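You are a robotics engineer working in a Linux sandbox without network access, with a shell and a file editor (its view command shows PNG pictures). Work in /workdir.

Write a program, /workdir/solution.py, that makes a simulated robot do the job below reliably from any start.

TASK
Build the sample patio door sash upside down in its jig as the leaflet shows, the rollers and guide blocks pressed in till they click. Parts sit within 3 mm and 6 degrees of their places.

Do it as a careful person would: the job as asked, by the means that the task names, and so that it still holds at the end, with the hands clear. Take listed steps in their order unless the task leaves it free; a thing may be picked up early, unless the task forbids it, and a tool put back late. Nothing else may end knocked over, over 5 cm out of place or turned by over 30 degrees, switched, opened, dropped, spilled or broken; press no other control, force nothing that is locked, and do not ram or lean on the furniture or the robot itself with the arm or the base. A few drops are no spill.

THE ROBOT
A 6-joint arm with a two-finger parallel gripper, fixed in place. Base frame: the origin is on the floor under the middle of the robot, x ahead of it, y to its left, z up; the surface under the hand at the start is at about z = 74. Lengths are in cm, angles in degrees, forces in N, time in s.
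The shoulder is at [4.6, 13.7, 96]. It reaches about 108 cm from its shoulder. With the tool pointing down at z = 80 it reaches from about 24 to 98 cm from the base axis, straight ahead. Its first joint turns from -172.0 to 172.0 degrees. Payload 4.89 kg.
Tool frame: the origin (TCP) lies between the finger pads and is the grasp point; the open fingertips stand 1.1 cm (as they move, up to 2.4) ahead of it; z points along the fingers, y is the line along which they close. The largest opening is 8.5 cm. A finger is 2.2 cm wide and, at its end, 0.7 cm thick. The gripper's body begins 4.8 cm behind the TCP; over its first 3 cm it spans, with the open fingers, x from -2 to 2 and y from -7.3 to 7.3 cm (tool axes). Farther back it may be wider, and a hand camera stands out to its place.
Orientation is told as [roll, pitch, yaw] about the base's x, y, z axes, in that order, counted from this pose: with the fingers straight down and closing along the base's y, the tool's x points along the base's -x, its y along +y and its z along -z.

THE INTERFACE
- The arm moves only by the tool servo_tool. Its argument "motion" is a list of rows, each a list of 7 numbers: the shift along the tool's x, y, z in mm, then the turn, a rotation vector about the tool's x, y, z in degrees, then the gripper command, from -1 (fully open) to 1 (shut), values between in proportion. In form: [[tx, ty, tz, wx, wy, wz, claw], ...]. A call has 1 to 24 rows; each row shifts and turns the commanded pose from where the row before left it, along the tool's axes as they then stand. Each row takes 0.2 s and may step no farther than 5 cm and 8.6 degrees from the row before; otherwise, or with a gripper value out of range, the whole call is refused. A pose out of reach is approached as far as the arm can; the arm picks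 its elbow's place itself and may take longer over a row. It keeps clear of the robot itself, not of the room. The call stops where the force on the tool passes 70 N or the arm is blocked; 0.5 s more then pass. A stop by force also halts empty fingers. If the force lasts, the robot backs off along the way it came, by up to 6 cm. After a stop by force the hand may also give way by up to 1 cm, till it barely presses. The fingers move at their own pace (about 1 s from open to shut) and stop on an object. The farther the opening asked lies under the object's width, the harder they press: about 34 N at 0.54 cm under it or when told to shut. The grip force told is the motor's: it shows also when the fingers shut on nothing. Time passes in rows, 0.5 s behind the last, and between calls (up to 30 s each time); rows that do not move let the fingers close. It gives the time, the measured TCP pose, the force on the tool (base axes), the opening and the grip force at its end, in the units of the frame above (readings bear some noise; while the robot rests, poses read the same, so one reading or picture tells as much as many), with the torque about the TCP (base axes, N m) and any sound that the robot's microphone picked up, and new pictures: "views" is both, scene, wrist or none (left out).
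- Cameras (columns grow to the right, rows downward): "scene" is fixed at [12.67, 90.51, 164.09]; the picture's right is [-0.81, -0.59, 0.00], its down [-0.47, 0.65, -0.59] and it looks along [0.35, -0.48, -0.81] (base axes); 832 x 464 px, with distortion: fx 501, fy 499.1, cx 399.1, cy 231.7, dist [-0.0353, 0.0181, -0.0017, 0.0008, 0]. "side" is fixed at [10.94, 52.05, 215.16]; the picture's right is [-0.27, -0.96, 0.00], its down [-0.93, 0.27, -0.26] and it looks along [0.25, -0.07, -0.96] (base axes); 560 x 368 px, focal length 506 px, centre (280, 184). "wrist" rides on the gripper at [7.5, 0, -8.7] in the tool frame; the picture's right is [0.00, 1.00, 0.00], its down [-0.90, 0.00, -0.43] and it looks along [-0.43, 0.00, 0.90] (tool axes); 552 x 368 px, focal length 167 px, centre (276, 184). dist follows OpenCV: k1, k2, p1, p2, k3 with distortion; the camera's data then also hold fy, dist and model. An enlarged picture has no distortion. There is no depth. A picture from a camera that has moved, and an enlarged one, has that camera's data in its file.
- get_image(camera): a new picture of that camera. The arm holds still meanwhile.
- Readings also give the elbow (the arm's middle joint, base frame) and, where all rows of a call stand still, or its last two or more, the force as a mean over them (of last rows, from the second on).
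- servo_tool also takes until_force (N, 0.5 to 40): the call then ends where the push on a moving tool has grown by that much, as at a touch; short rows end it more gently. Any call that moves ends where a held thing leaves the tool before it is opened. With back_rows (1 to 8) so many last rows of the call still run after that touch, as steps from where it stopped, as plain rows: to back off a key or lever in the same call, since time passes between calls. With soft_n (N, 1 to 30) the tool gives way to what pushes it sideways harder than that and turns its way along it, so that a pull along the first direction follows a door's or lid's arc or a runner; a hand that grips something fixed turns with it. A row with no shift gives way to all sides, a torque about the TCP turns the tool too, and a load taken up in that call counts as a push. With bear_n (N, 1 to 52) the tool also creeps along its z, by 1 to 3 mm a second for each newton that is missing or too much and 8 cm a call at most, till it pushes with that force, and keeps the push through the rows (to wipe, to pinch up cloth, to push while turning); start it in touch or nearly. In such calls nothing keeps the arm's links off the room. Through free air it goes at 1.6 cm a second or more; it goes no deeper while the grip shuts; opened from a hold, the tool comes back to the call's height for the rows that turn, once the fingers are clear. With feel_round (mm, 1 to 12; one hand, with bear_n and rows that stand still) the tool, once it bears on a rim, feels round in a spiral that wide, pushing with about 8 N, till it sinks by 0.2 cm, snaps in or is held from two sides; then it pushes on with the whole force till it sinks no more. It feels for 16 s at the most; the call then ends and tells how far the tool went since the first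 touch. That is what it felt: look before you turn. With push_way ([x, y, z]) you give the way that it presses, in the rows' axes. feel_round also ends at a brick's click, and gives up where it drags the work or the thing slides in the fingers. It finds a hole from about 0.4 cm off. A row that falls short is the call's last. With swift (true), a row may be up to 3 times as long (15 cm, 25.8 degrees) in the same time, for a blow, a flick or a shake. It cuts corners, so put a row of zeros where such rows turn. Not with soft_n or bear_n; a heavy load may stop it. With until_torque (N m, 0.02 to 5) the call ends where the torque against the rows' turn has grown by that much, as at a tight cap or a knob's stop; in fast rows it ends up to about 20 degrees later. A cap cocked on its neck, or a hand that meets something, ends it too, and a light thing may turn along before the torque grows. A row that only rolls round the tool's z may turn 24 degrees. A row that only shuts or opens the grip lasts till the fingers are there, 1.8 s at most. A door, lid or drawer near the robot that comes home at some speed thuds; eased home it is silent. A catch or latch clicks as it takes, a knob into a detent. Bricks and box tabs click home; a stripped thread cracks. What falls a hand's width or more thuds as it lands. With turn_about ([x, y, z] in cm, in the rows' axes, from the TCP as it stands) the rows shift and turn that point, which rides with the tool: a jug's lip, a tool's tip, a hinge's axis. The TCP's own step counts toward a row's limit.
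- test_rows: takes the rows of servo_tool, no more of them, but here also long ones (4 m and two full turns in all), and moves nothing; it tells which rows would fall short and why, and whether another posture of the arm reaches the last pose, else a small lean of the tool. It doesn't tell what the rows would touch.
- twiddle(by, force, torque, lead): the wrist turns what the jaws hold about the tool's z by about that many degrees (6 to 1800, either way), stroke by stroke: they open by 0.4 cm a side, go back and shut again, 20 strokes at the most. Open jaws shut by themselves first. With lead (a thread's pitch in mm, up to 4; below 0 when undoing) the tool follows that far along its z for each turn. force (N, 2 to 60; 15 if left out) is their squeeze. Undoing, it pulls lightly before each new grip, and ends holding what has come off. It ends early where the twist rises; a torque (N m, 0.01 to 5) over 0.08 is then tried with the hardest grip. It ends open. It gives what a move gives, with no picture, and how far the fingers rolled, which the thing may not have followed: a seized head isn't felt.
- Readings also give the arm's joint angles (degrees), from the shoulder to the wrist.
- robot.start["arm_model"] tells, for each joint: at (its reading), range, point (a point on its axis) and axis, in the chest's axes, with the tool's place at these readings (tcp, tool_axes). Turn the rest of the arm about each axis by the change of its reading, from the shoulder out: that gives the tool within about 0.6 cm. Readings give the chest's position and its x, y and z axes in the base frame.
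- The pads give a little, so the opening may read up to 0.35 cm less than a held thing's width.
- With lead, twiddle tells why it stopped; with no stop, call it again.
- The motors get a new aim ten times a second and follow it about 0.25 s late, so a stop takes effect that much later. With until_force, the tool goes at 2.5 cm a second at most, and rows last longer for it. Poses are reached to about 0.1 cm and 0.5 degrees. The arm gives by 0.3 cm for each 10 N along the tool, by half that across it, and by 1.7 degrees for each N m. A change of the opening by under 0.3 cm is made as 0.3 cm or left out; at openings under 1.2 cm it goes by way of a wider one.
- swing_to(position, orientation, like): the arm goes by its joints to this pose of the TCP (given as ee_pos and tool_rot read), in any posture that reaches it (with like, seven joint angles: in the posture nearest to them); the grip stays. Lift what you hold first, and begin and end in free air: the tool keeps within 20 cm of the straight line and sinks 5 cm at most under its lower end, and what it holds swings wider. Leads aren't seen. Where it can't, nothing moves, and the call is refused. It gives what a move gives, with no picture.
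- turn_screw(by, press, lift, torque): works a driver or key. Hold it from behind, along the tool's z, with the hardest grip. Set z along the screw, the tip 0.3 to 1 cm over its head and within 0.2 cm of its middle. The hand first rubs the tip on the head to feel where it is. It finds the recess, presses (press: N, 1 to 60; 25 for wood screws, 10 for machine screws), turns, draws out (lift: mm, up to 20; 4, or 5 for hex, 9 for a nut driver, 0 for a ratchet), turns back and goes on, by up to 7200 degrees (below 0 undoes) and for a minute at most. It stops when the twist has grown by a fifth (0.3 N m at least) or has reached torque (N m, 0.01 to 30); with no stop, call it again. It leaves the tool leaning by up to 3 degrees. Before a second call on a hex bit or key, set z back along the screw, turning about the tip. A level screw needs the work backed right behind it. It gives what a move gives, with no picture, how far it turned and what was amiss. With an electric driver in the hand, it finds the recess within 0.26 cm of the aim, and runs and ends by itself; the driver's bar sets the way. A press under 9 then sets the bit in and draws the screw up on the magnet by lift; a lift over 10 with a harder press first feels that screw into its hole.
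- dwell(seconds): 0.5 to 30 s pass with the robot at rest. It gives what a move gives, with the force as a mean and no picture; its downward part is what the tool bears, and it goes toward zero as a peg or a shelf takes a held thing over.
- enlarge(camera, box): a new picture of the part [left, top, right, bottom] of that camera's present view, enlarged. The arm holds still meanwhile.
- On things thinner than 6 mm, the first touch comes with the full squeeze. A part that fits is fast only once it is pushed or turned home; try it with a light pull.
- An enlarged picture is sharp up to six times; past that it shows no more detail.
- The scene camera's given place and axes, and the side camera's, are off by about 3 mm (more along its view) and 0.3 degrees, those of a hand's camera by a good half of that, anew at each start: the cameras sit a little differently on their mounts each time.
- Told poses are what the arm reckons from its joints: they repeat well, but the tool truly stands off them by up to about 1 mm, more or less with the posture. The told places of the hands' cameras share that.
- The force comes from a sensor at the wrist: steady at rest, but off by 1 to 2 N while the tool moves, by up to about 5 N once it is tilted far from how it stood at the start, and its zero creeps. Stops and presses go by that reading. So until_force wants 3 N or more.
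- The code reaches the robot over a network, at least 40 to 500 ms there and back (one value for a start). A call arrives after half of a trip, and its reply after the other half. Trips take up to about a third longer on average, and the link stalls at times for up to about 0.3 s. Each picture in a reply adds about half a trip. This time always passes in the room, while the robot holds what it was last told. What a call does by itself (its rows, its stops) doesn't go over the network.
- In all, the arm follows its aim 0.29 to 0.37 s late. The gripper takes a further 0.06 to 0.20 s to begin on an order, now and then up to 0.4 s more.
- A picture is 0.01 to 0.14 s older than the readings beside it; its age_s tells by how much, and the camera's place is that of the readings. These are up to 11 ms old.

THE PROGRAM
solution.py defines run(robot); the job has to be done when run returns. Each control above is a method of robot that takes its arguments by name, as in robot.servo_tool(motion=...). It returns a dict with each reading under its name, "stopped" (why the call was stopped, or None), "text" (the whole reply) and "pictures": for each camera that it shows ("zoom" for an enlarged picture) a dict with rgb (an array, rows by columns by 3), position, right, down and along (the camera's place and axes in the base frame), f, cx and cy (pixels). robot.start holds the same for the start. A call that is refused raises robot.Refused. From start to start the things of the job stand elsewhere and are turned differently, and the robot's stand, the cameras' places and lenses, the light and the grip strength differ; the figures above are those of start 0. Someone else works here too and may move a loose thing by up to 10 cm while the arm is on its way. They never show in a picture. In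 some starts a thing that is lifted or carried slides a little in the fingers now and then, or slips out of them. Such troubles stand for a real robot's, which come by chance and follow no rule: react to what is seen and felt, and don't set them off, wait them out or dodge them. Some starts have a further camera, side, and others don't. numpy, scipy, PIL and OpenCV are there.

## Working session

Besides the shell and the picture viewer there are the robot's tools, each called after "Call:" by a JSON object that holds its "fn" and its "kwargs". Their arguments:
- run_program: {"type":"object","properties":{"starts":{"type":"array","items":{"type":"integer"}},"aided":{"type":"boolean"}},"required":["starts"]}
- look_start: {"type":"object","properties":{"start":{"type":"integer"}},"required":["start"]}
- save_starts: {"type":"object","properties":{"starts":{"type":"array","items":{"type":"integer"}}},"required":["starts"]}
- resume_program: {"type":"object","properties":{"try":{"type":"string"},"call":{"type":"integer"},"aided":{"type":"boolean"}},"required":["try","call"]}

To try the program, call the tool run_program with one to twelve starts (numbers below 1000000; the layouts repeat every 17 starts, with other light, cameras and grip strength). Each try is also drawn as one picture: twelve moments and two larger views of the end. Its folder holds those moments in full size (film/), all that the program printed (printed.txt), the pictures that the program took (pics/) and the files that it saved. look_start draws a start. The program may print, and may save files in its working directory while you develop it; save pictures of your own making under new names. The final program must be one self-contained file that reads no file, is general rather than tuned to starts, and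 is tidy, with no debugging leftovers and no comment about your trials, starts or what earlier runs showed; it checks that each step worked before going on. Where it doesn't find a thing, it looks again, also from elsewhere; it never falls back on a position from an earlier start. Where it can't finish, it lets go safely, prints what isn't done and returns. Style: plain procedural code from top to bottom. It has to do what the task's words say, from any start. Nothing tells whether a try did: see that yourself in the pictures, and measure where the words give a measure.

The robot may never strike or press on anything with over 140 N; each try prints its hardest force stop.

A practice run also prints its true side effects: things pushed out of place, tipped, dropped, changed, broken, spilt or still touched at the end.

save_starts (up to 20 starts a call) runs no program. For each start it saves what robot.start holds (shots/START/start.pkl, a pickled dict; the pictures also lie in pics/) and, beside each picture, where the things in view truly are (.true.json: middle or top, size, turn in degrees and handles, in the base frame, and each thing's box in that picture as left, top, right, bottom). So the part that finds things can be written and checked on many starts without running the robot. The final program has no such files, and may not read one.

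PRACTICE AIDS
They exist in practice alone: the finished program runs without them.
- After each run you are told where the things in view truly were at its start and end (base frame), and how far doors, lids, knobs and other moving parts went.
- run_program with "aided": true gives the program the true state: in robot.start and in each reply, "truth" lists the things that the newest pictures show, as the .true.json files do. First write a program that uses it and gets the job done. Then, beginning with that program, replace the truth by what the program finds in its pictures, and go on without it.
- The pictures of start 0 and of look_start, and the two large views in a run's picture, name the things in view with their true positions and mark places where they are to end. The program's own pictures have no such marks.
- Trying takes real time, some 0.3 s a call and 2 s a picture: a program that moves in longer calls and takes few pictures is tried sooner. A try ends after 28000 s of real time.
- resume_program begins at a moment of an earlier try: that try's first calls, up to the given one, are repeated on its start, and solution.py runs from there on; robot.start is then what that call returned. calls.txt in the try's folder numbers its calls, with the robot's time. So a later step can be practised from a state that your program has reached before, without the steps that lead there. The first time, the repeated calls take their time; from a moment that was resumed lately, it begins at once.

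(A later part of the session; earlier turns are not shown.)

Call:
{"fn": "run_program", "kwargs": {"starts": [3,4], "aided": true}}

```text
start 3: the program ran to its end; ended at 395 s after 188 calls; force stops 0; side effects: none; picture: runs/023_start3/film.png
truly, at the start (base frame, cm): head rail middle [58.8, 56.7, 75.6], turned 114.0 degrees; corner peg middle [70.7, 63.6, 76.5], turned -122.0 degrees; corner peg middle [71.5, 55.5, 76.5], turned 103.0 degrees; corner peg middle [83.6, 52.6, 76.5], turned -9.0 degrees; corner peg middle [53.5, 39.1, 76.5], turned -105.0 degrees; sash stile middle [68.5, 8.3, 80.0], turned 175.0 degrees; sash stile middle [69.9, 14.2, 80.0], turned -145.0 degrees; acrylic pane middle [78.6, 62.2, 81.5], turned -89.0 degrees; roller rail middle [60.2, 30.4, 76.2], turned -81.0 degrees; dust seal middle [91.7, 24.9, 75.2], turned -89.0 degrees; sash roller middle [68.9, -2.2, 74.7], turned -1.0 degrees; guide block middle [68.0, 21.8, 75.1], turned -170.0 degrees; sash roller middle [81.0, 12.1, 74.7], turned -113.0 degrees; guide block middle [59.9, 16.0, 75.1], turned -91.0 degrees
truly, at the end (base frame, cm): head rail middle [60.9, 7.9, 85.5], turned -111.0 degrees; corner peg middle [70.7, 63.6, 76.5], turned -122.0 degrees; corner peg middle [71.5, 55.5, 76.5], turned 103.0 degrees; corner peg middle [83.6, 52.6, 76.5], turned -9.0 degrees; corner peg middle [53.5, 39.1, 76.5], turned -105.0 degrees; sash stile middle [68.5, 8.3, 80.0], turned 175.0 degrees; sash stile middle [69.9, 14.2, 80.0], turned -145.0 degrees; acrylic pane middle [78.6, 62.2, 81.5], turned -89.0 degrees; roller rail middle [60.2, 30.4, 76.2], turned -81.0 degrees; dust seal middle [91.7, 24.9, 75.2], turned -89.0 degrees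; sash roller middle [68.9, -2.2, 74.7], turned -1.0 degrees; guide block middle [68.0, 21.8, 75.1], turned -170.0 degrees; sash roller middle [81.0, 12.1, 74.7], turned -113.0 degrees; guide block middle [59.9, 16.0, 75.1], turned -91.0 degrees; oil bottle middle [82.0, -14.3, 78.9], turned -90.0 degrees; track brush middle [78.7, -20.3, 78.3], turned -90.0 degrees
Stopped: the head rail could not be brought to its place
Not done: head rail, first lower peg, second lower peg, first stile, second stile, pane, first upper peg, second upper peg, roller rail, first roller, second roller, first guide block, second guide block, dust seal

start 4: the program ran to its end; ended at 396 s after 211 calls; force stops 0; side effects: ss head on the floor; picture: runs/023_start4/film.png
truly, at the start (base frame, cm): head rail middle [49.0, 65.0, 75.6], turned -90.0 degrees; corner peg middle [54.5, 54.0, 76.5], turned 97.0 degrees; corner peg middle [49.1, 44.4, 76.5], turned 99.0 degrees; corner peg middle [54.3, 49.4, 76.5], turned 150.0 degrees; corner peg middle [53.1, 66.3, 76.5], turned -58.0 degrees; sash stile middle [54.5, 0.2, 80.0], turned -97.0 degrees; sash stile middle [62.5, 11.9, 80.0], turned 66.0 degrees; acrylic pane middle [67.5, 68.9, 81.5], turned -92.0 degrees; roller rail middle [52.2, 30.0, 76.2], turned -77.0 degrees; dust seal middle [76.3, 19.9, 75.2], turned -165.0 degrees; sash roller middle [64.5, 19.1, 74.7], turned -144.0 degrees; guide block middle [53.6, 11.9, 75.1], turned -152.0 degrees; sash roller middle [47.6, 12.6, 74.7], turned 57.0 degrees; guide block middle [80.9, 25.0, 75.1], turned -139.0 degrees
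truly, at the end (base frame, cm): head rail middle [27.2, 28.4, 1.3], turned -28.0 degrees; corner peg middle [54.5, 54.0, 76.5], turned 97.0 degrees; corner peg middle [49.1, 44.4, 76.5], turned 99.0 degrees; corner peg middle [54.3, 49.4, 76.5], turned 150.0 degrees; corner peg middle [53.1, 66.3, 76.5], turned -58.0 degrees; sash stile middle [54.5, 0.2, 80.0], turned -97.0 degrees; sash stile middle [62.5, 11.9, 80.0], turned 66.0 degrees; acrylic pane middle [67.5, 68.9, 81.5], turned -92.0 degrees; roller rail middle [52.2, 30.0, 76.2], turned -77.0 degrees; dust seal middle [76.3, 19.9, 75.2], turned -165.0 degrees; sash roller middle [64.5, 19.1, 74.7], turned -144.0 degrees; guide block middle [51.3, 17.5, 75.0], turned -131.0 degrees; sash roller middle [47.6, 12.6, 74.7], turned 57.0 degrees; guide block middle [80.9, 25.0, 75.1], turned -139.0 degrees
Stopped: no head rail was found
Not done: head rail, first lower peg, second lower peg, first stile, second stile, pane, first upper peg, second upper peg, roller rail, first roller, second roller, first guide block, second guide block, dust seal
```

```bash
cd /workdir && ls src dev runs | head -100 && wc -l src/*.py && cat dev/rep.sh && dev/rep.sh 'look|STEP|TROUBLE|hold' runs/023_start3 | head -60
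```

```text
dev:
base.py
base2.py
bench0.py
build.py
fitlib.py
hooks.py
lib.py
m_a.py
m_b.py
m_c.py
m_cal.py
m_common.py
m_survey.py
mont.py
ortho.py
rep.sh
t1.py
t2.py
t3.py
t4.py
t5.py
t6.py
t7.py

runs:
002_start0
003_start0
004_start0
005_start0
006_start0
007_start0
008_start0
009_start0
010_start0
011_start0
012_start0
012_start15
013_start1
013_start11
013_start12
013_start13
013_start17
013_start2
013_start3
013_start32
013_start5
013_start6
013_start9
014_start11
014_start13
014_start17
014_start3
014_start32
014_start9
015_start0
016_start0
016_start1
016_start2
016_start3
016_start4
016_start5
016_start6
016_start7
016_start8
017_start10
017_start11
017_start12
017_start13
017_start14
017_start15
017_start16
017_start9
018_start1
018_start15
019_start15
019_start16
019_start5
019_start7
020_start1
021_start1
022_start1
023_start3
023_start4

src:
a_geometry.py
a_parts.py
b_arm.py
c_vision.py
d_survey.py
e_grasp.py
f_task.py
  144 src/a_geometry.py
   83 src/a_parts.py
  199 src/b_arm.py
  165 src/c_vision.py
  306 src/d_survey.py
  148 src/e_grasp.py
  350 src/f_task.py
 1395 total
#!/bin/bash
# usage: rep.sh pattern runs...
p="$1"; shift
for d in "$@"; do echo "== $d"; grep -E "$p" $d/o.txt | cut -c1-${W:-200}; done
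== runs/023_start3
[7]    cand pane holder [78.92 62.31 73.94] [ 0.   0.  90.9] 0.83 0.38 1
[23] STEP head rail 1.31 pick [58.82 56.78 76.74] [180.   0. -66.] place [73.52 32.55 77.54] [-180.    0.  -90.] 2.60 True
[24] look head rail [58.83 56.76 75.54] [180.   0. 114.] [0.8  0.93 0.6  0.6 ] 70 shift [  0.02 180.  ] ERR [ 0.03  0.06 -0.06] yaw 114.0/114.0 tilt 0.0/0
[26] STEP head rail 18.88 pick [59.07 56.22 77.18] [-180.   30.  -66.] place [61.    6.36 86.04] [180. -60.  90.] 2.60 False
[26] look head rail [58.78 56.8  75.54] [180.    0.  114.2] [0.79 0.82 0.49 0.49] 96 shift [0.06 0.2 ] ERR [-0.02  0.1  -0.06] yaw 114.2/114.0 tilt 0.0/0
[26] hold head rail [-0.02  0.   -0.02] [-0.    0.18 -0.03] 0.99 50 ERR [ 0.06  0.11 -0.04] yaw 30.9/8.0 tilt 89.8/90
[26] look head rail [60.93  7.99 85.44] [-90.6  90.    0. ] [0.96 0.85 0.56 0.56] 98 shift [0.07 0.63] ERR [ 0.03  0.09 -0.06] yaw 90.6/-111.0 tilt 90.0/90
[27] STEP head rail 6.81 pick [60.91  9.86 86.71] [180.   45.   90.6] place [73.52 33.82 78.21] [180. -45. -90.] 2.60 True
[27] look head rail [60.96  7.85 85.44] [89.8 90.   0. ] [0.53 0.99 0.95 0.93] 67 shift [  0.15 179.55] ERR [ 0.06 -0.05 -0.06] yaw 90.2/-111.0 tilt 90.0/90
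[27] STEP head rail 6.10 pick [60.97  6.21 86.04] [180.  -60.   90.2] place [73.52 33.15 77.98] [-180.   30.   90.] 2.60 True
[27] look head rail [60.93  7.99 85.44] [-91.5  90.    0. ] [0.84 0.95 0.82 0.82] 100 shift [  0.15 178.67] ERR [ 0.03  0.09 -0.06] yaw 91.5/-111.0 tilt 90.0/90
[28] STEP head rail 6.81 pick [60.88  9.86 86.71] [180.   45.   91.5] place [73.52 33.82 78.21] [180. -45. -90.] 2.60 True
[28] look head rail [60.98  7.81 85.44] [89. 90.  0.] [0.53 0.99 0.9  0.9 ] 67 shift [  0.19 179.47] ERR [ 0.08 -0.09 -0.06] yaw 91.0/-111.0 tilt 90.0/90
[29] STEP head rail 6.10 pick [61.01  6.18 86.04] [180. -60.  91.] place [73.52 33.15 77.98] [-180.   30.   90.] 2.60 True
[29] look head rail [60.99  7.97 85.44] [-89.7  90.    0. ] [0.86 0.97 0.81 0.8 ] 99 shift [  0.16 178.68] ERR [ 0.09  0.07 -0.06] yaw 89.7/-111.0 tilt 90.0/90
[30] STEP head rail 6.81 pick [61.    9.84 86.71] [-180.    45.    89.7] place [73.52 33.82 78.21] [180. -45. -90.] 2.60 True
[30] look head rail [60.96  7.83 85.44] [90. 90.  0.] [0.53 0.99 0.9  0.9 ] 67 shift [  0.14 179.69] ERR [ 0.06 -0.07 -0.06] yaw 90.0/-111.0 tilt 90.0/90
[30] STEP head rail 6.10 pick [60.96  6.2  86.04] [180. -60.  90.] place [73.52 33.15 77.98] [-180.   30.   90.] 2.60 True
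[31] look head rail [60.96  8.   85.44] [-90.8  90.    0. ] [0.84 0.95 0.58 0.58] 100 shift [  0.16 179.22] ERR [ 0.06  0.1  -0.06] yaw 90.8/-111.0 tilt 90.0/90
[31] STEP head rail 6.81 pick [60.93  9.87 86.71] [180.   45.   90.8] place [73.52 33.82 78.21] [180. -45. -90.] 2.60 True
[31] look head rail [60.97  7.82 85.44] [89.9 90.   0. ] [0.53 0.99 0.91 0.91] 67 shift [  0.18 179.31] ERR [ 0.07 -0.08 -0.06] yaw 90.1/-111.0 tilt 90.0/90
[32] STEP head rail 6.10 pick [60.97  6.18 86.04] [-180.   -60.    90.1] place [73.52 33.15 77.98] [-180.   30.   90.] 2.60 True
[32] look head rail [60.96  8.   85.44] [-90.7  90.    0. ] [0.85 0.96 0.57 0.57] 100 shift [  0.19 179.36] ERR [ 0.06  0.1  -0.06] yaw 90.7/-111.0 tilt 90.0/90
[33] STEP head rail 6.81 pick [60.94  9.87 86.71] [-180.    45.    90.7] place [73.52 33.82 78.21] [180. -45. -90.] 2.60 True
[33] look head rail [60.96  7.8  85.44] [89.5 90.   0. ] [0.53 0.99 0.91 0.91] 67 shift [  0.21 179.81] ERR [ 0.06 -0.1  -0.06] yaw 90.5/-111.0 tilt 90.0/90
[33] STEP head rail 6.10 pick [60.98  6.16 86.04] [180.  -60.   90.5] place [73.52 33.15 77.98] [-180.   30.   90.] 2.60 True
[33] look head rail [60.98  7.97 85.44] [-89.6  90.    0. ] [0.85 0.97 0.53 0.6 ] 98 shift [  0.18 179.06] ERR [ 0.08  0.07 -0.06] yaw 89.6/-111.0 tilt 90.0/90
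[34] STEP head rail 6.81 pick [60.99  9.84 86.71] [180.   45.   89.6] place [73.52 33.82 78.21] [180. -45. -90.] 2.60 True
[34] look head rail [60.97  7.79 85.44] [90.1 90.   0. ] [0.53 0.99 0.95 0.93] 67 shift [  0.19 179.65] ERR [ 0.07 -0.11 -0.06] yaw 89.9/-111.0 tilt 90.0/90
[35] STEP head rail 6.10 pick [60.97  6.15 86.04] [180.  -60.   89.9] place [73.52 33.15 77.98] [-180.   30.   90.] 2.60 True
[35] look head rail [60.94  7.97 85.44] [-91.1  90.    0. ] [0.84 0.95 0.64 0.72] 100 shift [  0.19 178.83] ERR [ 0.04  0.07 -0.06] yaw 91.1/-111.0 tilt 90.0/90
[35] STEP head rail 6.81 pick [60.91  9.84 86.71] [180.   45.   91.1] place [73.52 33.82 78.21] [180. -45. -90.] 2.60 True
[36] look head rail [60.98  7.79 85.44] [89.2 90.   0. ] [0.53 0.99 0.9  0.9 ] 67 shift [  0.18 179.73] ERR [ 0.08 -0.11 -0.06] yaw 90.8/-111.0 tilt 90.0/90
[36] STEP head rail 6.10 pick [61.    6.16 86.04] [180.  -60.   90.8] place [73.52 33.15 77.98] [-180.   30.   90.] 2.60 True
[36] look head rail [60.96  7.99 85.44] [-89.8  90.    0. ] [0.86 0.98 0.81 0.81] 99 shift [  0.19 179.  ] ERR [ 0.06  0.09 -0.06] yaw 89.8/-111.0 tilt 90.0/90
[37] STEP head rail 6.81 pick [60.96  9.86 86.71] [180.   45.   89.8] place [73.52 33.82 78.21] [180. -45. -90.] 2.60 True
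[37] look head rail [60.97  7.82 85.44] [89.6 90.   0. ] [0.53 0.99 0.9  0.9 ] 67 shift [  0.16 179.44] ERR [ 0.07 -0.08 -0.06] yaw 90.4/-111.0 tilt 90.0/90
[38] STEP head rail 6.10 pick [60.98  6.19 86.04] [-180.   -60.    90.4] place [73.52 33.15 77.98] [-180.   30.   90.] 2.60 True
[38] look head rail [60.98  7.97 85.44] [-89.5  90.    0. ] [0.85 0.97 0.5  0.54] 98 shift [  0.15 179.16] ERR [ 0.08  0.07 -0.06] yaw 89.5/-111.0 tilt 90.0/90
[38] STEP head rail 6.81 pick [60.99  9.84 86.71] [-180.    45.    89.5] place [73.52 33.82 78.21] [180. -45. -90.] 2.60 True
[39] look head rail [60.98  7.83 85.44] [89.9 90.   0. ] [0.54 0.99 0.91 0.91] 67 shift [  0.14 179.45] ERR [ 0.08 -0.07 -0.06] yaw 90.1/-111.0 tilt 90.0/90
[39] STEP head rail 6.10 pick [60.98  6.19 86.04] [-180.   -60.    90.1] place [73.52 33.15 77.98] [-180.   30.   90.] 2.60 True
[39] look head rail [60.94  7.98 85.44] [-91.4  90.    0. ] [0.85 0.95 0.63 0.53] 99 shift [  0.15 178.64] ERR [ 0.04  0.08 -0.06] yaw 91.4/-111.0 tilt 90.0/90
[40] STEP head rail 6.81 pick [60.89  9.85 86.71] [180.   45.   91.4] place [73.52 33.82 78.21] [180. -45. -90.] 2.60 True
[40] look head rail [60.94  7.83 85.44] [90.3 90.   0. ] [0.53 0.99 0.91 0.91] 67 shift [  0.14 178.22] ERR [ 0.04 -0.07 -0.06] yaw 89.7/-111.0 tilt 90.0/90
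[41] STEP head rail 6.10 pick [60.93  6.2  86.04] [180.  -60.   89.7] place [73.52 33.15 77.98] [-180.   30.   90.] 2.60 True
[41] look head rail [60.95  8.   85.44] [-90.9  90.    0. ] [0.83 0.95 0.59 0.59] 100 shift [  0.17 178.72] ERR [ 0.05  0.1  -0.06] yaw 90.9/-111.0 tilt 90.0/90
[41] STEP head rail 6.81 pick [60.92  9.87 86.71] [180.   45.   90.9] place [73.52 33.82 78.21] [180. -45. -90.] 2.60 True
[42] look head rail [60.97  7.8  85.44] [89.5 90.   0. ] [0.53 0.99 0.76 0.71] 67 shift [  0.2  179.57] ERR [ 0.07 -0.1  -0.06] yaw 90.5/-111.0 tilt 90.0/90
[42] STEP head rail 6.10 pick [60.99  6.17 86.04] [-180.   -60.    90.5] place [73.52 33.15 77.98] [-180.   30.   90.] 2.60 True
[42] look head rail [60.98  8.01 85.44] [-89.7  90.    0. ] [0.85 0.98 0.7  0.66] 98 shift [  0.21 179.16] ERR [ 0.08  0.11 -0.06] yaw 89.7/-111.0 tilt 90.0/90
[43] STEP head rail 6.81 pick [60.99  9.88 86.71] [180.   45.   89.7] place [73.52 33.82 78.21] [180. -45. -90.] 2.60 True
[43] look head rail [60.95  7.83 85.44] [89.9 90.   0. ] [0.53 0.99 0.9  0.9 ] 67 shift [  0.18 179.55] ERR [ 0.05 -0.07 -0.06] yaw 90.1/-111.0 tilt 90.0/90
[44] STEP head rail 6.10 pick [60.96  6.2  86.04] [180.  -60.   90.1] place [73.52 33.15 77.98] [-180.   30.   90.] 2.60 True
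[44] look head rail [60.96  8.   85.44] [-89.7  90.    0. ] [0.85 0.97 0.52 0.53] 98 shift [  0.17 179.56] ERR [ 0.06  0.1  -0.06] yaw 89.7/-111.0 tilt 90.0/90
[44] STEP head rail 6.81 pick [60.97  9.87 86.71] [-180.    45.    89.7] place [73.52 33.82 78.21] [180. -45. -90.] 2.60 True
[45] look head rail [60.97  7.83 85.44] [89.8 90.   0. ] [0.53 0.99 0.63 0.7 ] 67 shift [  0.17 179.51] ERR [ 0.07 -0.07 -0.06] yaw 90.2/-111.0 tilt 90.0/90
[45] STEP head rail 6.10 pick [60.97  6.2  86.04] [180.  -60.   90.2] place [73.52 33.15 77.98] [-180.   30.   90.] 2.60 True
[45] look head rail [60.99  7.98 85.44] [-89.4  90.    0. ] [0.86 0.97 0.65 0.66] 98 shift [  0.14 179.19] ERR [ 0.09  0.08 -0.06] yaw 89.4/-111.0 tilt 90.0/90
```

```bash
cd /workdir && cat src/a_geometry.py src/a_parts.py src/b_arm.py
```

```text
"""Builds the sample patio door sash upside down in its jig.

Lengths are in cm, angles in degrees. A pose is a 4 x 4 matrix. A box is a pose whose
axes are scaled by the box's half sizes.
"""
import functools
import itertools
from types import SimpleNamespace as Record

import cv2
import numpy as np
from numpy.linalg import inv, norm
from scipy.ndimage import gaussian_filter1d
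from scipy.spatial.transform import Rotation

robot = None
arm = Record()
world = Record()


class Trouble(Exception):
    """A step did not go as planned."""


# ---------------------------------------------------------------- geometry

def frame(position=(0, 0, 0), turn=(0, 0, 0)):
    pose = np.eye(4)
    pose[:3, :3] = cv2.Rodrigues(np.radians(turn))[0]
    pose[:3, 3] = position
    return pose


def turned(x=0, y=0, z=0):
    return frame(turn=(x, y, z))


def raised(pose, height):
    return frame((0, 0, height)) @ pose


def apply(pose, points):
    return np.asarray(points, float) @ pose[:3, :3].T + pose[:3, 3]


def unit(vectors):
    return vectors / np.maximum(norm(vectors, axis=-1, keepdims=True), 1e-9)


def turn_of(pose):
    return Rotation.from_matrix(pose[:3, :3]).as_rotvec(degrees=True)


def apart(a, b):
    """Distance and angle between two poses."""
    return norm(a[:3, 3] - b[:3, 3]), norm(turn_of(inv(a) @ b))


def level(pose, height):
    """A pose stood upright at a height, with the heading of its x."""
    return frame((*pose[:2, 3], height), (0, 0, np.degrees(np.arctan2(pose[1, 0], pose[0, 0]))))


def box(x, y, z):
    low, high = np.array([x, y, z], float).T
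    return frame((low + high) / 2) * [*np.abs(high - low) / 2, 1]


def extent(boxes):
    return np.abs(boxes[..., :3, 0]) + np.abs(boxes[..., :3, 1]) + np.abs(boxes[..., :3, 2])


def lowest(boxes):
    return (boxes[..., 2, 3] - extent(boxes)[..., 2]).min(-1)


def clearance(groups, obstacles, enough=4.0):
    """The least gap between each group of boxes and the obstacles, by separating axes."""
    least = np.full(len(groups), float(enough))
    middles, reaches = groups[..., :3, 3].transpose(2, 0, 1), extent(groups).transpose(2, 0, 1) + enough
    lows, highs = middles - reaches, middles + reaches
    for obstacle, half in zip(obstacles, extent(obstacles)):
        low, high = (obstacle[:3, 3] + sign * half for sign in (-1, 1))
        near = (lows[2] < high[2]) & (lows[1] < high[1]) & (highs[1] > low[1]) & (lows[0] < high[0]) & (highs[0] > low[0])
        group, member = np.nonzero(near & (highs[2] > low[2]))
        if not len(group):
            continue
        size = norm(obstacle[:3, :3], axis=0)
        local = (inv(obstacle / [*size, 1]) @ groups[group, member])[:, :3].transpose(2, 1, 0)
        edges, offset = local[:3], local[3]
        crossed = [np.array([0 * e[0], e[2], -e[1]]) for e in edges] + [np.array([e[2], 0 * e[0], -e[0]]) for e in edges]
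        axes = np.array([*np.eye(3)[:, :, None] + 0 * offset, *edges, *crossed, *[np.array([e[1], -e[0], 0 * e[0]]) for e in edges]])
        spans = np.abs(np.einsum('akn,ekn->ean', axes, local))
        lengths = np.sqrt(np.einsum('akn,akn->an', axes, axes))
        gaps = (spans[3] - spans[0] - spans[1] - spans[2] - np.einsum('akn,k->an', np.abs(axes), size) - 1e-6) / (lengths + 1e-12)
        np.minimum.at(least, group, gaps.max(0))
    return least


# ---------------------------------------------------------------- shapes
# A shape has edges (two ends and the normals of the two faces that meet there)
# and convex solids (sets of half spaces) that hide what lies behind them.

def rectangle(half_x, half_y, x=0):
    return np.array([[half_x, half_y], [-half_x, half_y], [-half_x, -half_y], [half_x, -half_y]]) + [x, 0]


def loft(*levels):
    """The convex solid through outlines that are given as (height, outline) from below."""
    rings = [np.c_[outline, np.full(len(outline), z)] for z, outline in levels]
    sides = [unit(np.cross(np.roll(a, -1, 0) - a, b - a)) for a, b in zip(rings, rings[1:])]
    up = np.tile([0, 0, 1.0], (len(rings[0]), 1))
    faces = [-up, *sides, up]
    edges = [np.stack([r, np.roll(r, -1, 0), faces[i], faces[i + 1]], 1) for i, r in enumerate(rings)]
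    edges += [np.stack([a, b, n, np.roll(n, 1, 0)], 1) for a, b, n in zip(rings, rings[1:], sides)]
    normals = np.vstack([*sides, -up[:1], up[:1]])
    return Record(edges=np.vstack(edges), solids=[np.c_[normals, (normals @ np.vstack(rings).T).max(1)]])


def prism(outline, bottom, top):
    return loft((bottom, outline), (top, outline))


def rim(outline, z):
    """The outline of an opening in the face at height z, which looks away from the middle."""
    ring = np.c_[outline, np.full(len(outline), z)]
    normal = np.tile([0, 0, np.sign(z)], (len(ring), 1))
    return Record(edges=np.stack([ring, np.roll(ring, -1, 0), normal, normal], 1), solids=[])


def join(*shapes):
    return Record(edges=np.vstack([s.edges for s in shapes]), solids=[h for s in shapes for h in s.solids])


def moved(shape, pose):
    edges = shape.edges @ pose[:3, :3].T
    edges[:, :2] += pose[:3, 3]
    return Record(edges=edges, solids=[h * [1, 1, 1, -1] @ inv(pose) * [1, 1, 1, -1] for h in shape.solids])


def solid_of(some_box):
    axes = unit(some_box[:3, :3].T)
    normals = np.vstack([axes, -axes])
    return np.c_[normals, normals @ some_box[:3, 3] + np.tile(norm(some_box[:3, :3], axis=0), 2)]


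# ---------------------------------------------------------------- the things of the job
# A part's frame lies in its middle, with z up as it stands in the jig.

HALF_TURN = [turned(z=0), turned(z=180)]
QUARTER_TURNS = [turned(z=90 * k) for k in range(4)]
CUBE_TURNS = [frame(turn=turn) for turn in Rotation.create_group('O').as_rotvec(degrees=True)]
SOCKET = 9.9
ROLLER_POCKET = 5.5
HOLDER_FLOOR = 0.8


def kind_of(name, size, shape, colour, alike, boxes=None, bulk=None, opaque=None):
    """alike are the turns that leave a thing looking the same; bulk is the box that has its colour."""
    half = np.array(size) / 2
    whole = box(*zip(-half, half))
    return Record(name=name, half=half, shape=shape, colour=colour, alike=alike,
                  boxes=np.array(boxes or [whole]), bulk=whole if bulk is None else bulk, opaque=opaque or boxes or [whole])


def rail_shape(half_height, *openings):
    sockets = [rectangle(0.83, 0.83, x) for x in (-SOCKET, SOCKET)] + [rectangle(8.83, 0.36)]
    grooved = -half_height if openings else half_height
    return join(prism(rectangle(11.5, 1.3), -half_height, half_height),
                *[rim(outline, grooved) for outline in sockets], *[rim(outline, half_height) for outline in openings])


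def stile_shape():
    notch = [[1.6, -0.365], [1.1, -0.365], [1.1, 0.365], [1.6, 0.365]]
    shape = join(prism(np.vstack([rectangle(1.6, 1.3), notch]), -6, 6), *[rim(rectangle(0.83, 0.83), z) for z in (-6, 6)])
    shape.solids = prism(rectangle(1.6, 1.3), -6, 6).solids
    return shape


def pane_shape():
    shape = join(prism(rectangle(8.7, 6.7), -0.3, 0.3), *[rim(rectangle(7.9, 5.9), z) for z in (-0.3, 0.3)])
    shape.solids = []
    return moved(shape, turned(x=90))


def roller_shape():
    angles = np.radians(np.arange(0, 360, 20))
    wheel = prism(1.72 * np.c_[np.cos(angles), np.sin(angles)], -0.42, 0.42)
    wheel.edges = wheel.edges[:2 * len(angles)]
    return join(prism(rectangle(2.5, 0.7), -1.85, 0.45), moved(wheel, frame((0, 0, 0.13), (90, 0, 0))))


def jig_shape():
    def block(half_x, half_y, x, y):
        return moved(loft((0.8, rectangle(half_x, half_y)), (2.15, rectangle(half_x, half_y)),
                          (2.45, rectangle(half_x - 0.2, half_y - 0.2))), frame((x, y, 0)))
    return join(prism(rectangle(14, 4.45), 0, 0.8), *[block(0.71, 2.7, 12.29 * x, 0) for x in (-1, 1)],
                *[block(2.5, 0.7, 8.835 * x, 2.05 * y) for x in (-1, 1) for y in (-1, 1)])


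HEAD_RAIL = kind_of('head rail', (23, 2.6, 3.2), rail_shape(1.6), 'dark', HALF_TURN)
ROLLER_RAIL = kind_of('roller rail', (23, 2.6, 4.4), rail_shape(
    2.2, rectangle(1.83, 0.73), *[rectangle(0.71, 0.71, x) for x in (-SOCKET, SOCKET)],
    *[rectangle(2.53, 0.73, x) for x in (-ROLLER_POCKET, ROLLER_POCKET)]), 'dark', HALF_TURN)
PEG = kind_of('corner peg', (1.6, 1.6, 5), loft(
    (-2.5, rectangle(0.64, 0.64)), (-2.22, rectangle(0.8, 0.8)), (2.22, rectangle(0.8, 0.8)), (2.5, rectangle(0.64, 0.64))),
    'white', QUARTER_TURNS + [turn @ turned(x=180) for turn in QUARTER_TURNS])
STILE = kind_of('stile', (3.2, 2.6, 12), stile_shape(), 'dark', [turned(), turned(x=180)])
PANE = kind_of('pane', (17.4, 0.6, 13.4), pane_shape(), 'dark', HALF_TURN + [turn @ turned(x=180) for turn in HALF_TURN],
               opaque=[turn @ bar for turn in (turned(), turned(y=180))
                       for bar in (box((-8.7, 8.7), (-0.3, 0.3), (5.9, 6.7)), box((7.9, 8.7), (-0.3, 0.3), (-6.7, 6.7)))])
ROLLER = kind_of('roller', (5, 1.4, 3.7), roller_shape(), 'silver', HALF_TURN,
                 bulk=box((-2.5, 2.5), (-0.7, 0.7), (-1.85, 0.45)))
GUIDE = kind_of('guide block', (2.2, 2.2, 2.2), join(prism(rectangle(0.68, 0.68), -1.1, 0.1), loft(
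    (0.1, rectangle(1.1, 1.1)), (0.87, rectangle(1.1, 1.1)), (1.1, rectangle(0.97, 0.97)))), 'dark', QUARTER_TURNS)
SEAL = kind_of('dust seal', (3.6, 1.4, 2.4), join(
    prism(rectangle(1.8, 0.7), -1.2, 0), prism(rectangle(1.67, 0.57), 0, 1.15)), 'grey', HALF_TURN)
JIG_BOXES = [box((-14, 14), (-4.45, 4.45), (0, 0.8)), box((6.3, 13), (-2.75, 2.75), (0, 2.45)),
             box((-13, -6.3), (-2.75, 2.75), (0, 2.45))]
JIG = kind_of('jig', (28, 8.9, 0), jig_shape(), 'wood', HALF_TURN, JIG_BOXES, JIG_BOXES[0])
HOLDER_BOXES = [box((-7, 7), (-3, 3), (0, 0.8)), box((-6, 6), (-1.8, 1.8), (0, 3))]
HOLDER = kind_of('pane holder', (14, 6, 0), join(prism(rectangle(7, 3), 0, 0.8), *[
    prism(rectangle(6, 0.7) + [0, y], 0.8, 3) for y in (-1.1, 1.1)]), 'wood', HALF_TURN, HOLDER_BOXES, HOLDER_BOXES[0])
LEAFLET = kind_of('leaflet', (0, 42, 0), moved(prism(rectangle(0.1, 21, 0.1), 0, 30.7), turned(y=16)), 'silver', [turned()],
                  [turned(y=16) @ box((0, 4), (-21, 21), (0, 30.7)), box((3, 12.5), (-21, 21), (0, 14))])
STOCK = [(JIG, 1), (HOLDER, 1), (HEAD_RAIL, 1), (ROLLER_RAIL, 1), (PANE, 1), (STILE, 2),
         (PEG, 4), (ROLLER, 2), (GUIDE, 2), (SEAL, 1)]


# ---------------------------------------------------------------- the arm's geometry

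POINTING_DOWN = turned(y=180)
UPPER_ARM, FOREARM, WRIST_ASIDE, WRIST_AHEAD, HAND_LENGTH = 42.5, 39.2, 13.35, 10.0, 24.2
JOINT_LOW = np.array([-165, -90, 18, -60, 25, -170])
JOINT_HIGH = np.array([165, 105, 158, 265, 155, 170])
FULL_OPENING = 8.52


def spin(axis, angles):
    poses = np.tile(np.eye(4), (len(angles), 1, 1))
    poses[:, :3, :3] = Rotation.from_euler(axis, angles[:, None], degrees=True).as_matrix()
    return poses


def link_frames(joints):
    """Frames of forearm, first wrist link, second wrist link and tool for rows of joint angles."""
    j = np.atleast_2d(joints).T
    elbow = frame(arm.shoulder) @ spin('z', j[0]) @ spin('y', j[1]) @ frame((0, 0, UPPER_ARM)) @ spin('y', j[2])
    first = elbow @ frame((0, 0, FOREARM)) @ spin('y', -j[3])
    second = first @ frame((WRIST_AHEAD, WRIST_ASIDE, 0)) @ spin('x', 90 - j[4])
    tool = second @ spin('z', -j[5]) @ frame((0, 0, -HAND_LENGTH)) @ POINTING_DOWN
    return elbow, first, second, tool


def joints_for(poses):
    """Joint angles for tool poses, with the elbow up, and whether each pose is in reach."""
    poses = np.reshape(poses, (-1, 4, 4))
    wrist = poses[:, :3, 3] - HAND_LENGTH * poses[:, :3, 2] - arm.shoulder
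    radius = np.sqrt(np.maximum((wrist[:, :2] ** 2).sum(1) - WRIST_ASIDE ** 2, 1))
    pan = np.degrees(np.arctan2(wrist[:, 1], wrist[:, 0]) - np.arctan2(WRIST_ASIDE, radius))
    rest = spin('z', -pan) @ poses @ POINTING_DOWN
    pitch = np.arctan2(rest[:, 0, 2], rest[:, 2, 2])
    roll = np.arcsin(np.clip(-rest[:, 1, 2], -1, 1))
    twist = np.arctan2(rest[:, 1, 0], rest[:, 1, 1])
    out, up = radius - WRIST_AHEAD * np.cos(pitch), wrist[:, 2] + WRIST_AHEAD * np.sin(pitch)
    bend = np.arccos(np.clip((out ** 2 + up ** 2 - UPPER_ARM ** 2 - FOREARM ** 2) / (2 * UPPER_ARM * FOREARM), -1, 1))
    lean = np.arctan2(out, up) - np.arctan2(FOREARM * np.sin(bend), UPPER_ARM + FOREARM * np.cos(bend))
    joints = np.c_[pan, np.degrees(np.c_[lean, bend, lean + bend - pitch, np.pi / 2 - roll, -twist])]
    return joints, ((joints > JOINT_LOW) & (joints < JOINT_HIGH)).all(1)


def fingertip(opening):
    """How far the fingertips stand ahead of the TCP."""
    return np.sqrt(5.715 ** 2 - (opening / 2 - 0.55) ** 2) - 3.27


@functools.lru_cache(None)
def hand_boxes(opening):
    tip, half = fingertip(opening), opening / 2
    boxes = [box((-2, 2), np.array([-1, 1]) * max(half + 3.2, 6.6), (-10, tip - 6.2)),
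             box((-3.9, 3.9), (-4.3, 4.3), (-16, -6.8)),
             box((3, 10.5), (-2, 2), (-14.5, -8.2)),
             box((-7, -3), (-2.5, 2.5), (-14, -6.8))]
    for side in (-1, 1):
        boxes += [box((-1.1, 1.1), side * (half + np.array([0, 0.8])), (tip - 1.9, tip)),
                  box((-1.3, 1.3), side * (half + np.array([0, 1.6])), (tip - 3.6, tip - 1.9)),
                  box((-2, 2), side * (half + np.array([0, 3.1])), (tip - 6.2, tip - 3.6))]
    return np.array(boxes)


def arm_boxes(joints, carried):
    """The boxes of the arm's outer links and of what rides on the tool, for rows of joint angles."""
    elbow, first, second, tool = link_frames(joints)
    links = [elbow @ box((-5.5, 5.5), (-5, 6.5), (-6, FOREARM + 5)),
             first @ box((-5, 5), (-6, WRIST_ASIDE + 5), (-5, 5)),
             first @ box((-7, WRIST_AHEAD + 5), (WRIST_ASIDE - 5, WRIST_ASIDE + 5), (-5, 5)),
             second @ box((-5, 5), (-5, 5), (-10, 7))]
    return np.concatenate([np.stack(links, 1), tool[:, None] @ carried], 1)


def carried_boxes():
    hand = hand_boxes(arm.opening)
    return np.concatenate([hand, arm.hold @ arm.load.kind.boxes]) if arm.load else hand


def others(*ignored):
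    return [thing for thing in world.things if not any(thing is other for other in ignored)]


def obstacles(*ignored):
    return np.concatenate([world.keep_out] + [t.pose @ t.kind.boxes for t in others(arm.load, *ignored)])


# ---------------------------------------------------------------- moving

def told_pose(reply):
    pose = frame(reply['ee_pos'])
    pose[:3, :3] = Rotation.from_euler('xyz', reply['tool_rot'], degrees=True).as_matrix()
    return pose @ POINTING_DOWN


def line(start, end, step):
    """Poses from start to end, at most step apart and within the turn that a row allows."""
    distance, angle = apart(start, end)
    count = int(max(1, np.ceil(distance / step), np.ceil(angle / 8)))
    change = inv(start) @ end
    return [start @ frame(change[:3, 3] * k / count, turn_of(change) * k / count) for k in range(1, count + 1)]


def follow(poses, **options):
    """Leads the tool through the poses, one to a row. Tells whether it came to the last."""
    for first in range(0, len(poses), 24):
        rows, aims = [], [arm.aim]
        for pose in poses[first:first + 24]:
            change = inv(aims[-1]) @ pose
            shift, turn = np.round(change[:3, 3], 2), np.round(turn_of(change), 1)
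            rows.append([float(v) for v in (*shift * 10, *turn, arm.claw)])
            aims.append(aims[-1] @ frame(shift, turn))
        arm.reply = robot.servo_tool(motion=rows, **options)
        note('  servo', len(rows), options or '', brief(arm.reply))  #DEV
        arm.opening, arm.aim = arm.reply['gripper_width'], aims[-1]
        arm.snapped |= any(sound in str(arm.reply.get('heard')) for sound in ('snap', 'click'))
        told = told_pose(arm.reply)
        if arm.reply['stopped']:
            passed = [pose for a, b in zip(aims, aims[1:]) for pose in [a, *line(a, b, 0.1)]]
            arm.aim = min(passed, key=lambda pose: norm(pose[:3, 3] - told[:3, 3]))
        if np.any(np.array(apart(arm.aim, told)) > (1.5, 3)) or 'soft_n' in options or 'bear_n' in options:
            arm.aim = told
        if arm.load and arm.opening < 0.3:
            world.things = others(arm.load)
            name, arm.load = arm.load.kind.name, None
            raise Trouble(f'the {name} slipped out of the fingers')
        if arm.reply['stopped']:
            return False
    return True


def move(*poses, step=2.0, **options):
    """Moves along straight lines."""
    return follow([p for a, b in zip((arm.aim, *poses), poses) for p in line(a, b, step)], **options)


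def set_opening(opening):
    arm.claw = float(np.clip(1 - 2 * opening / FULL_OPENING, -1, 1))
    follow([arm.aim])


def settle(pose):
    """Goes to a pose with a last step that is large enough for the arm to follow it exactly."""
    return move(raised(pose, 0.35) @ turned(z=1.5), pose, pose)


def sweep(a, b, step):
    """Joint angles from a to b, so close that the tool moves about step from one to the next."""
    coarse = link_frames(np.linspace(a, b, 5))[3]
    shifts, turns = zip(*map(apart, coarse, coarse[1:]))
    return np.linspace(a, b, 1 + int(max(1, np.ceil(4 * max(max(shifts) / step, max(turns) / (1.8 * step))))))


def route(start, goal, carried, around):
    """Joint angles at the corners of a clear way between two tool poses, or None."""
    def room(joints):
        boxes = arm_boxes(joints, carried)
        return np.minimum(clearance(boxes, around), lowest(boxes) - world.top)

    def above(pose):
        inward = unit((arm.shoulder - pose[:3, 3]) * [1, 1, 0])
        joints, reached = joints_for([frame(inward * back + [0, 0, up]) @ pose
                                      for back in (0, 8, 20) for up in (0, 2, 5, 9, 14, 19, 26, 36)])
        return joints[reached | (np.arange(len(joints)) == 0)]

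    starts, ends = above(start), above(goal)
    nodes = np.vstack([starts, ends])
    places, free = link_frames(nodes)[3][:, :3, 3], room(nodes)
    last = len(starts)
    known = {}

    def clear(a, b, margin):
        if (a, b) not in known:
            joints = sweep(nodes[a], nodes[b], 1.5)
            known[a, b] = room(joints), link_frames(joints)[3][:, :3, 3]
        gaps, spots = known[a, b]
        near_ends = [min(free[end], margin) - 0.3 + 0.15 * norm(spots - places[end], axis=1) for end in (0, last)]
        return (gaps >= np.minimum(margin, np.minimum(*near_ends))).all()

    ways = [(0, a, b, last) for a in range(last) for b in range(last, len(nodes))]
    over_edge = np.maximum(8 - BENCH_DEPTH / 2 - apply(inv(world.bench), places)[:, 0], 0) * (len(carried) > len(hand_boxes(0)))
    ways.sort(key=lambda way: norm(np.diff(places[list(way)], axis=0), axis=1).sum() + 5 * over_edge[list(way)].sum())
    for margin in (3.0, 1.5):
        for way in ways:
            legs = [(a, b) for a, b in zip(way, way[1:]) if a != b]
            if all(clear(a, b, margin) for a, b in sorted(legs, key=lambda leg: leg not in known)):
                return [nodes[0]] + [nodes[b] for _, b in legs]
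    return None


def travel(goal):
    corners = route(arm.aim, goal, carried_boxes(), obstacles())
    if corners is None:
        raise Trouble('no clear way for the arm')
    poses = []
    for a, b in zip(corners, corners[1:]):
        leg = list(link_frames(sweep(a, b, 3 if arm.load else 4.2)[1:])[3])
        poses += leg + leg[-1:]
    if not follow(poses):
        raise Trouble('the arm was stopped on its way')
```

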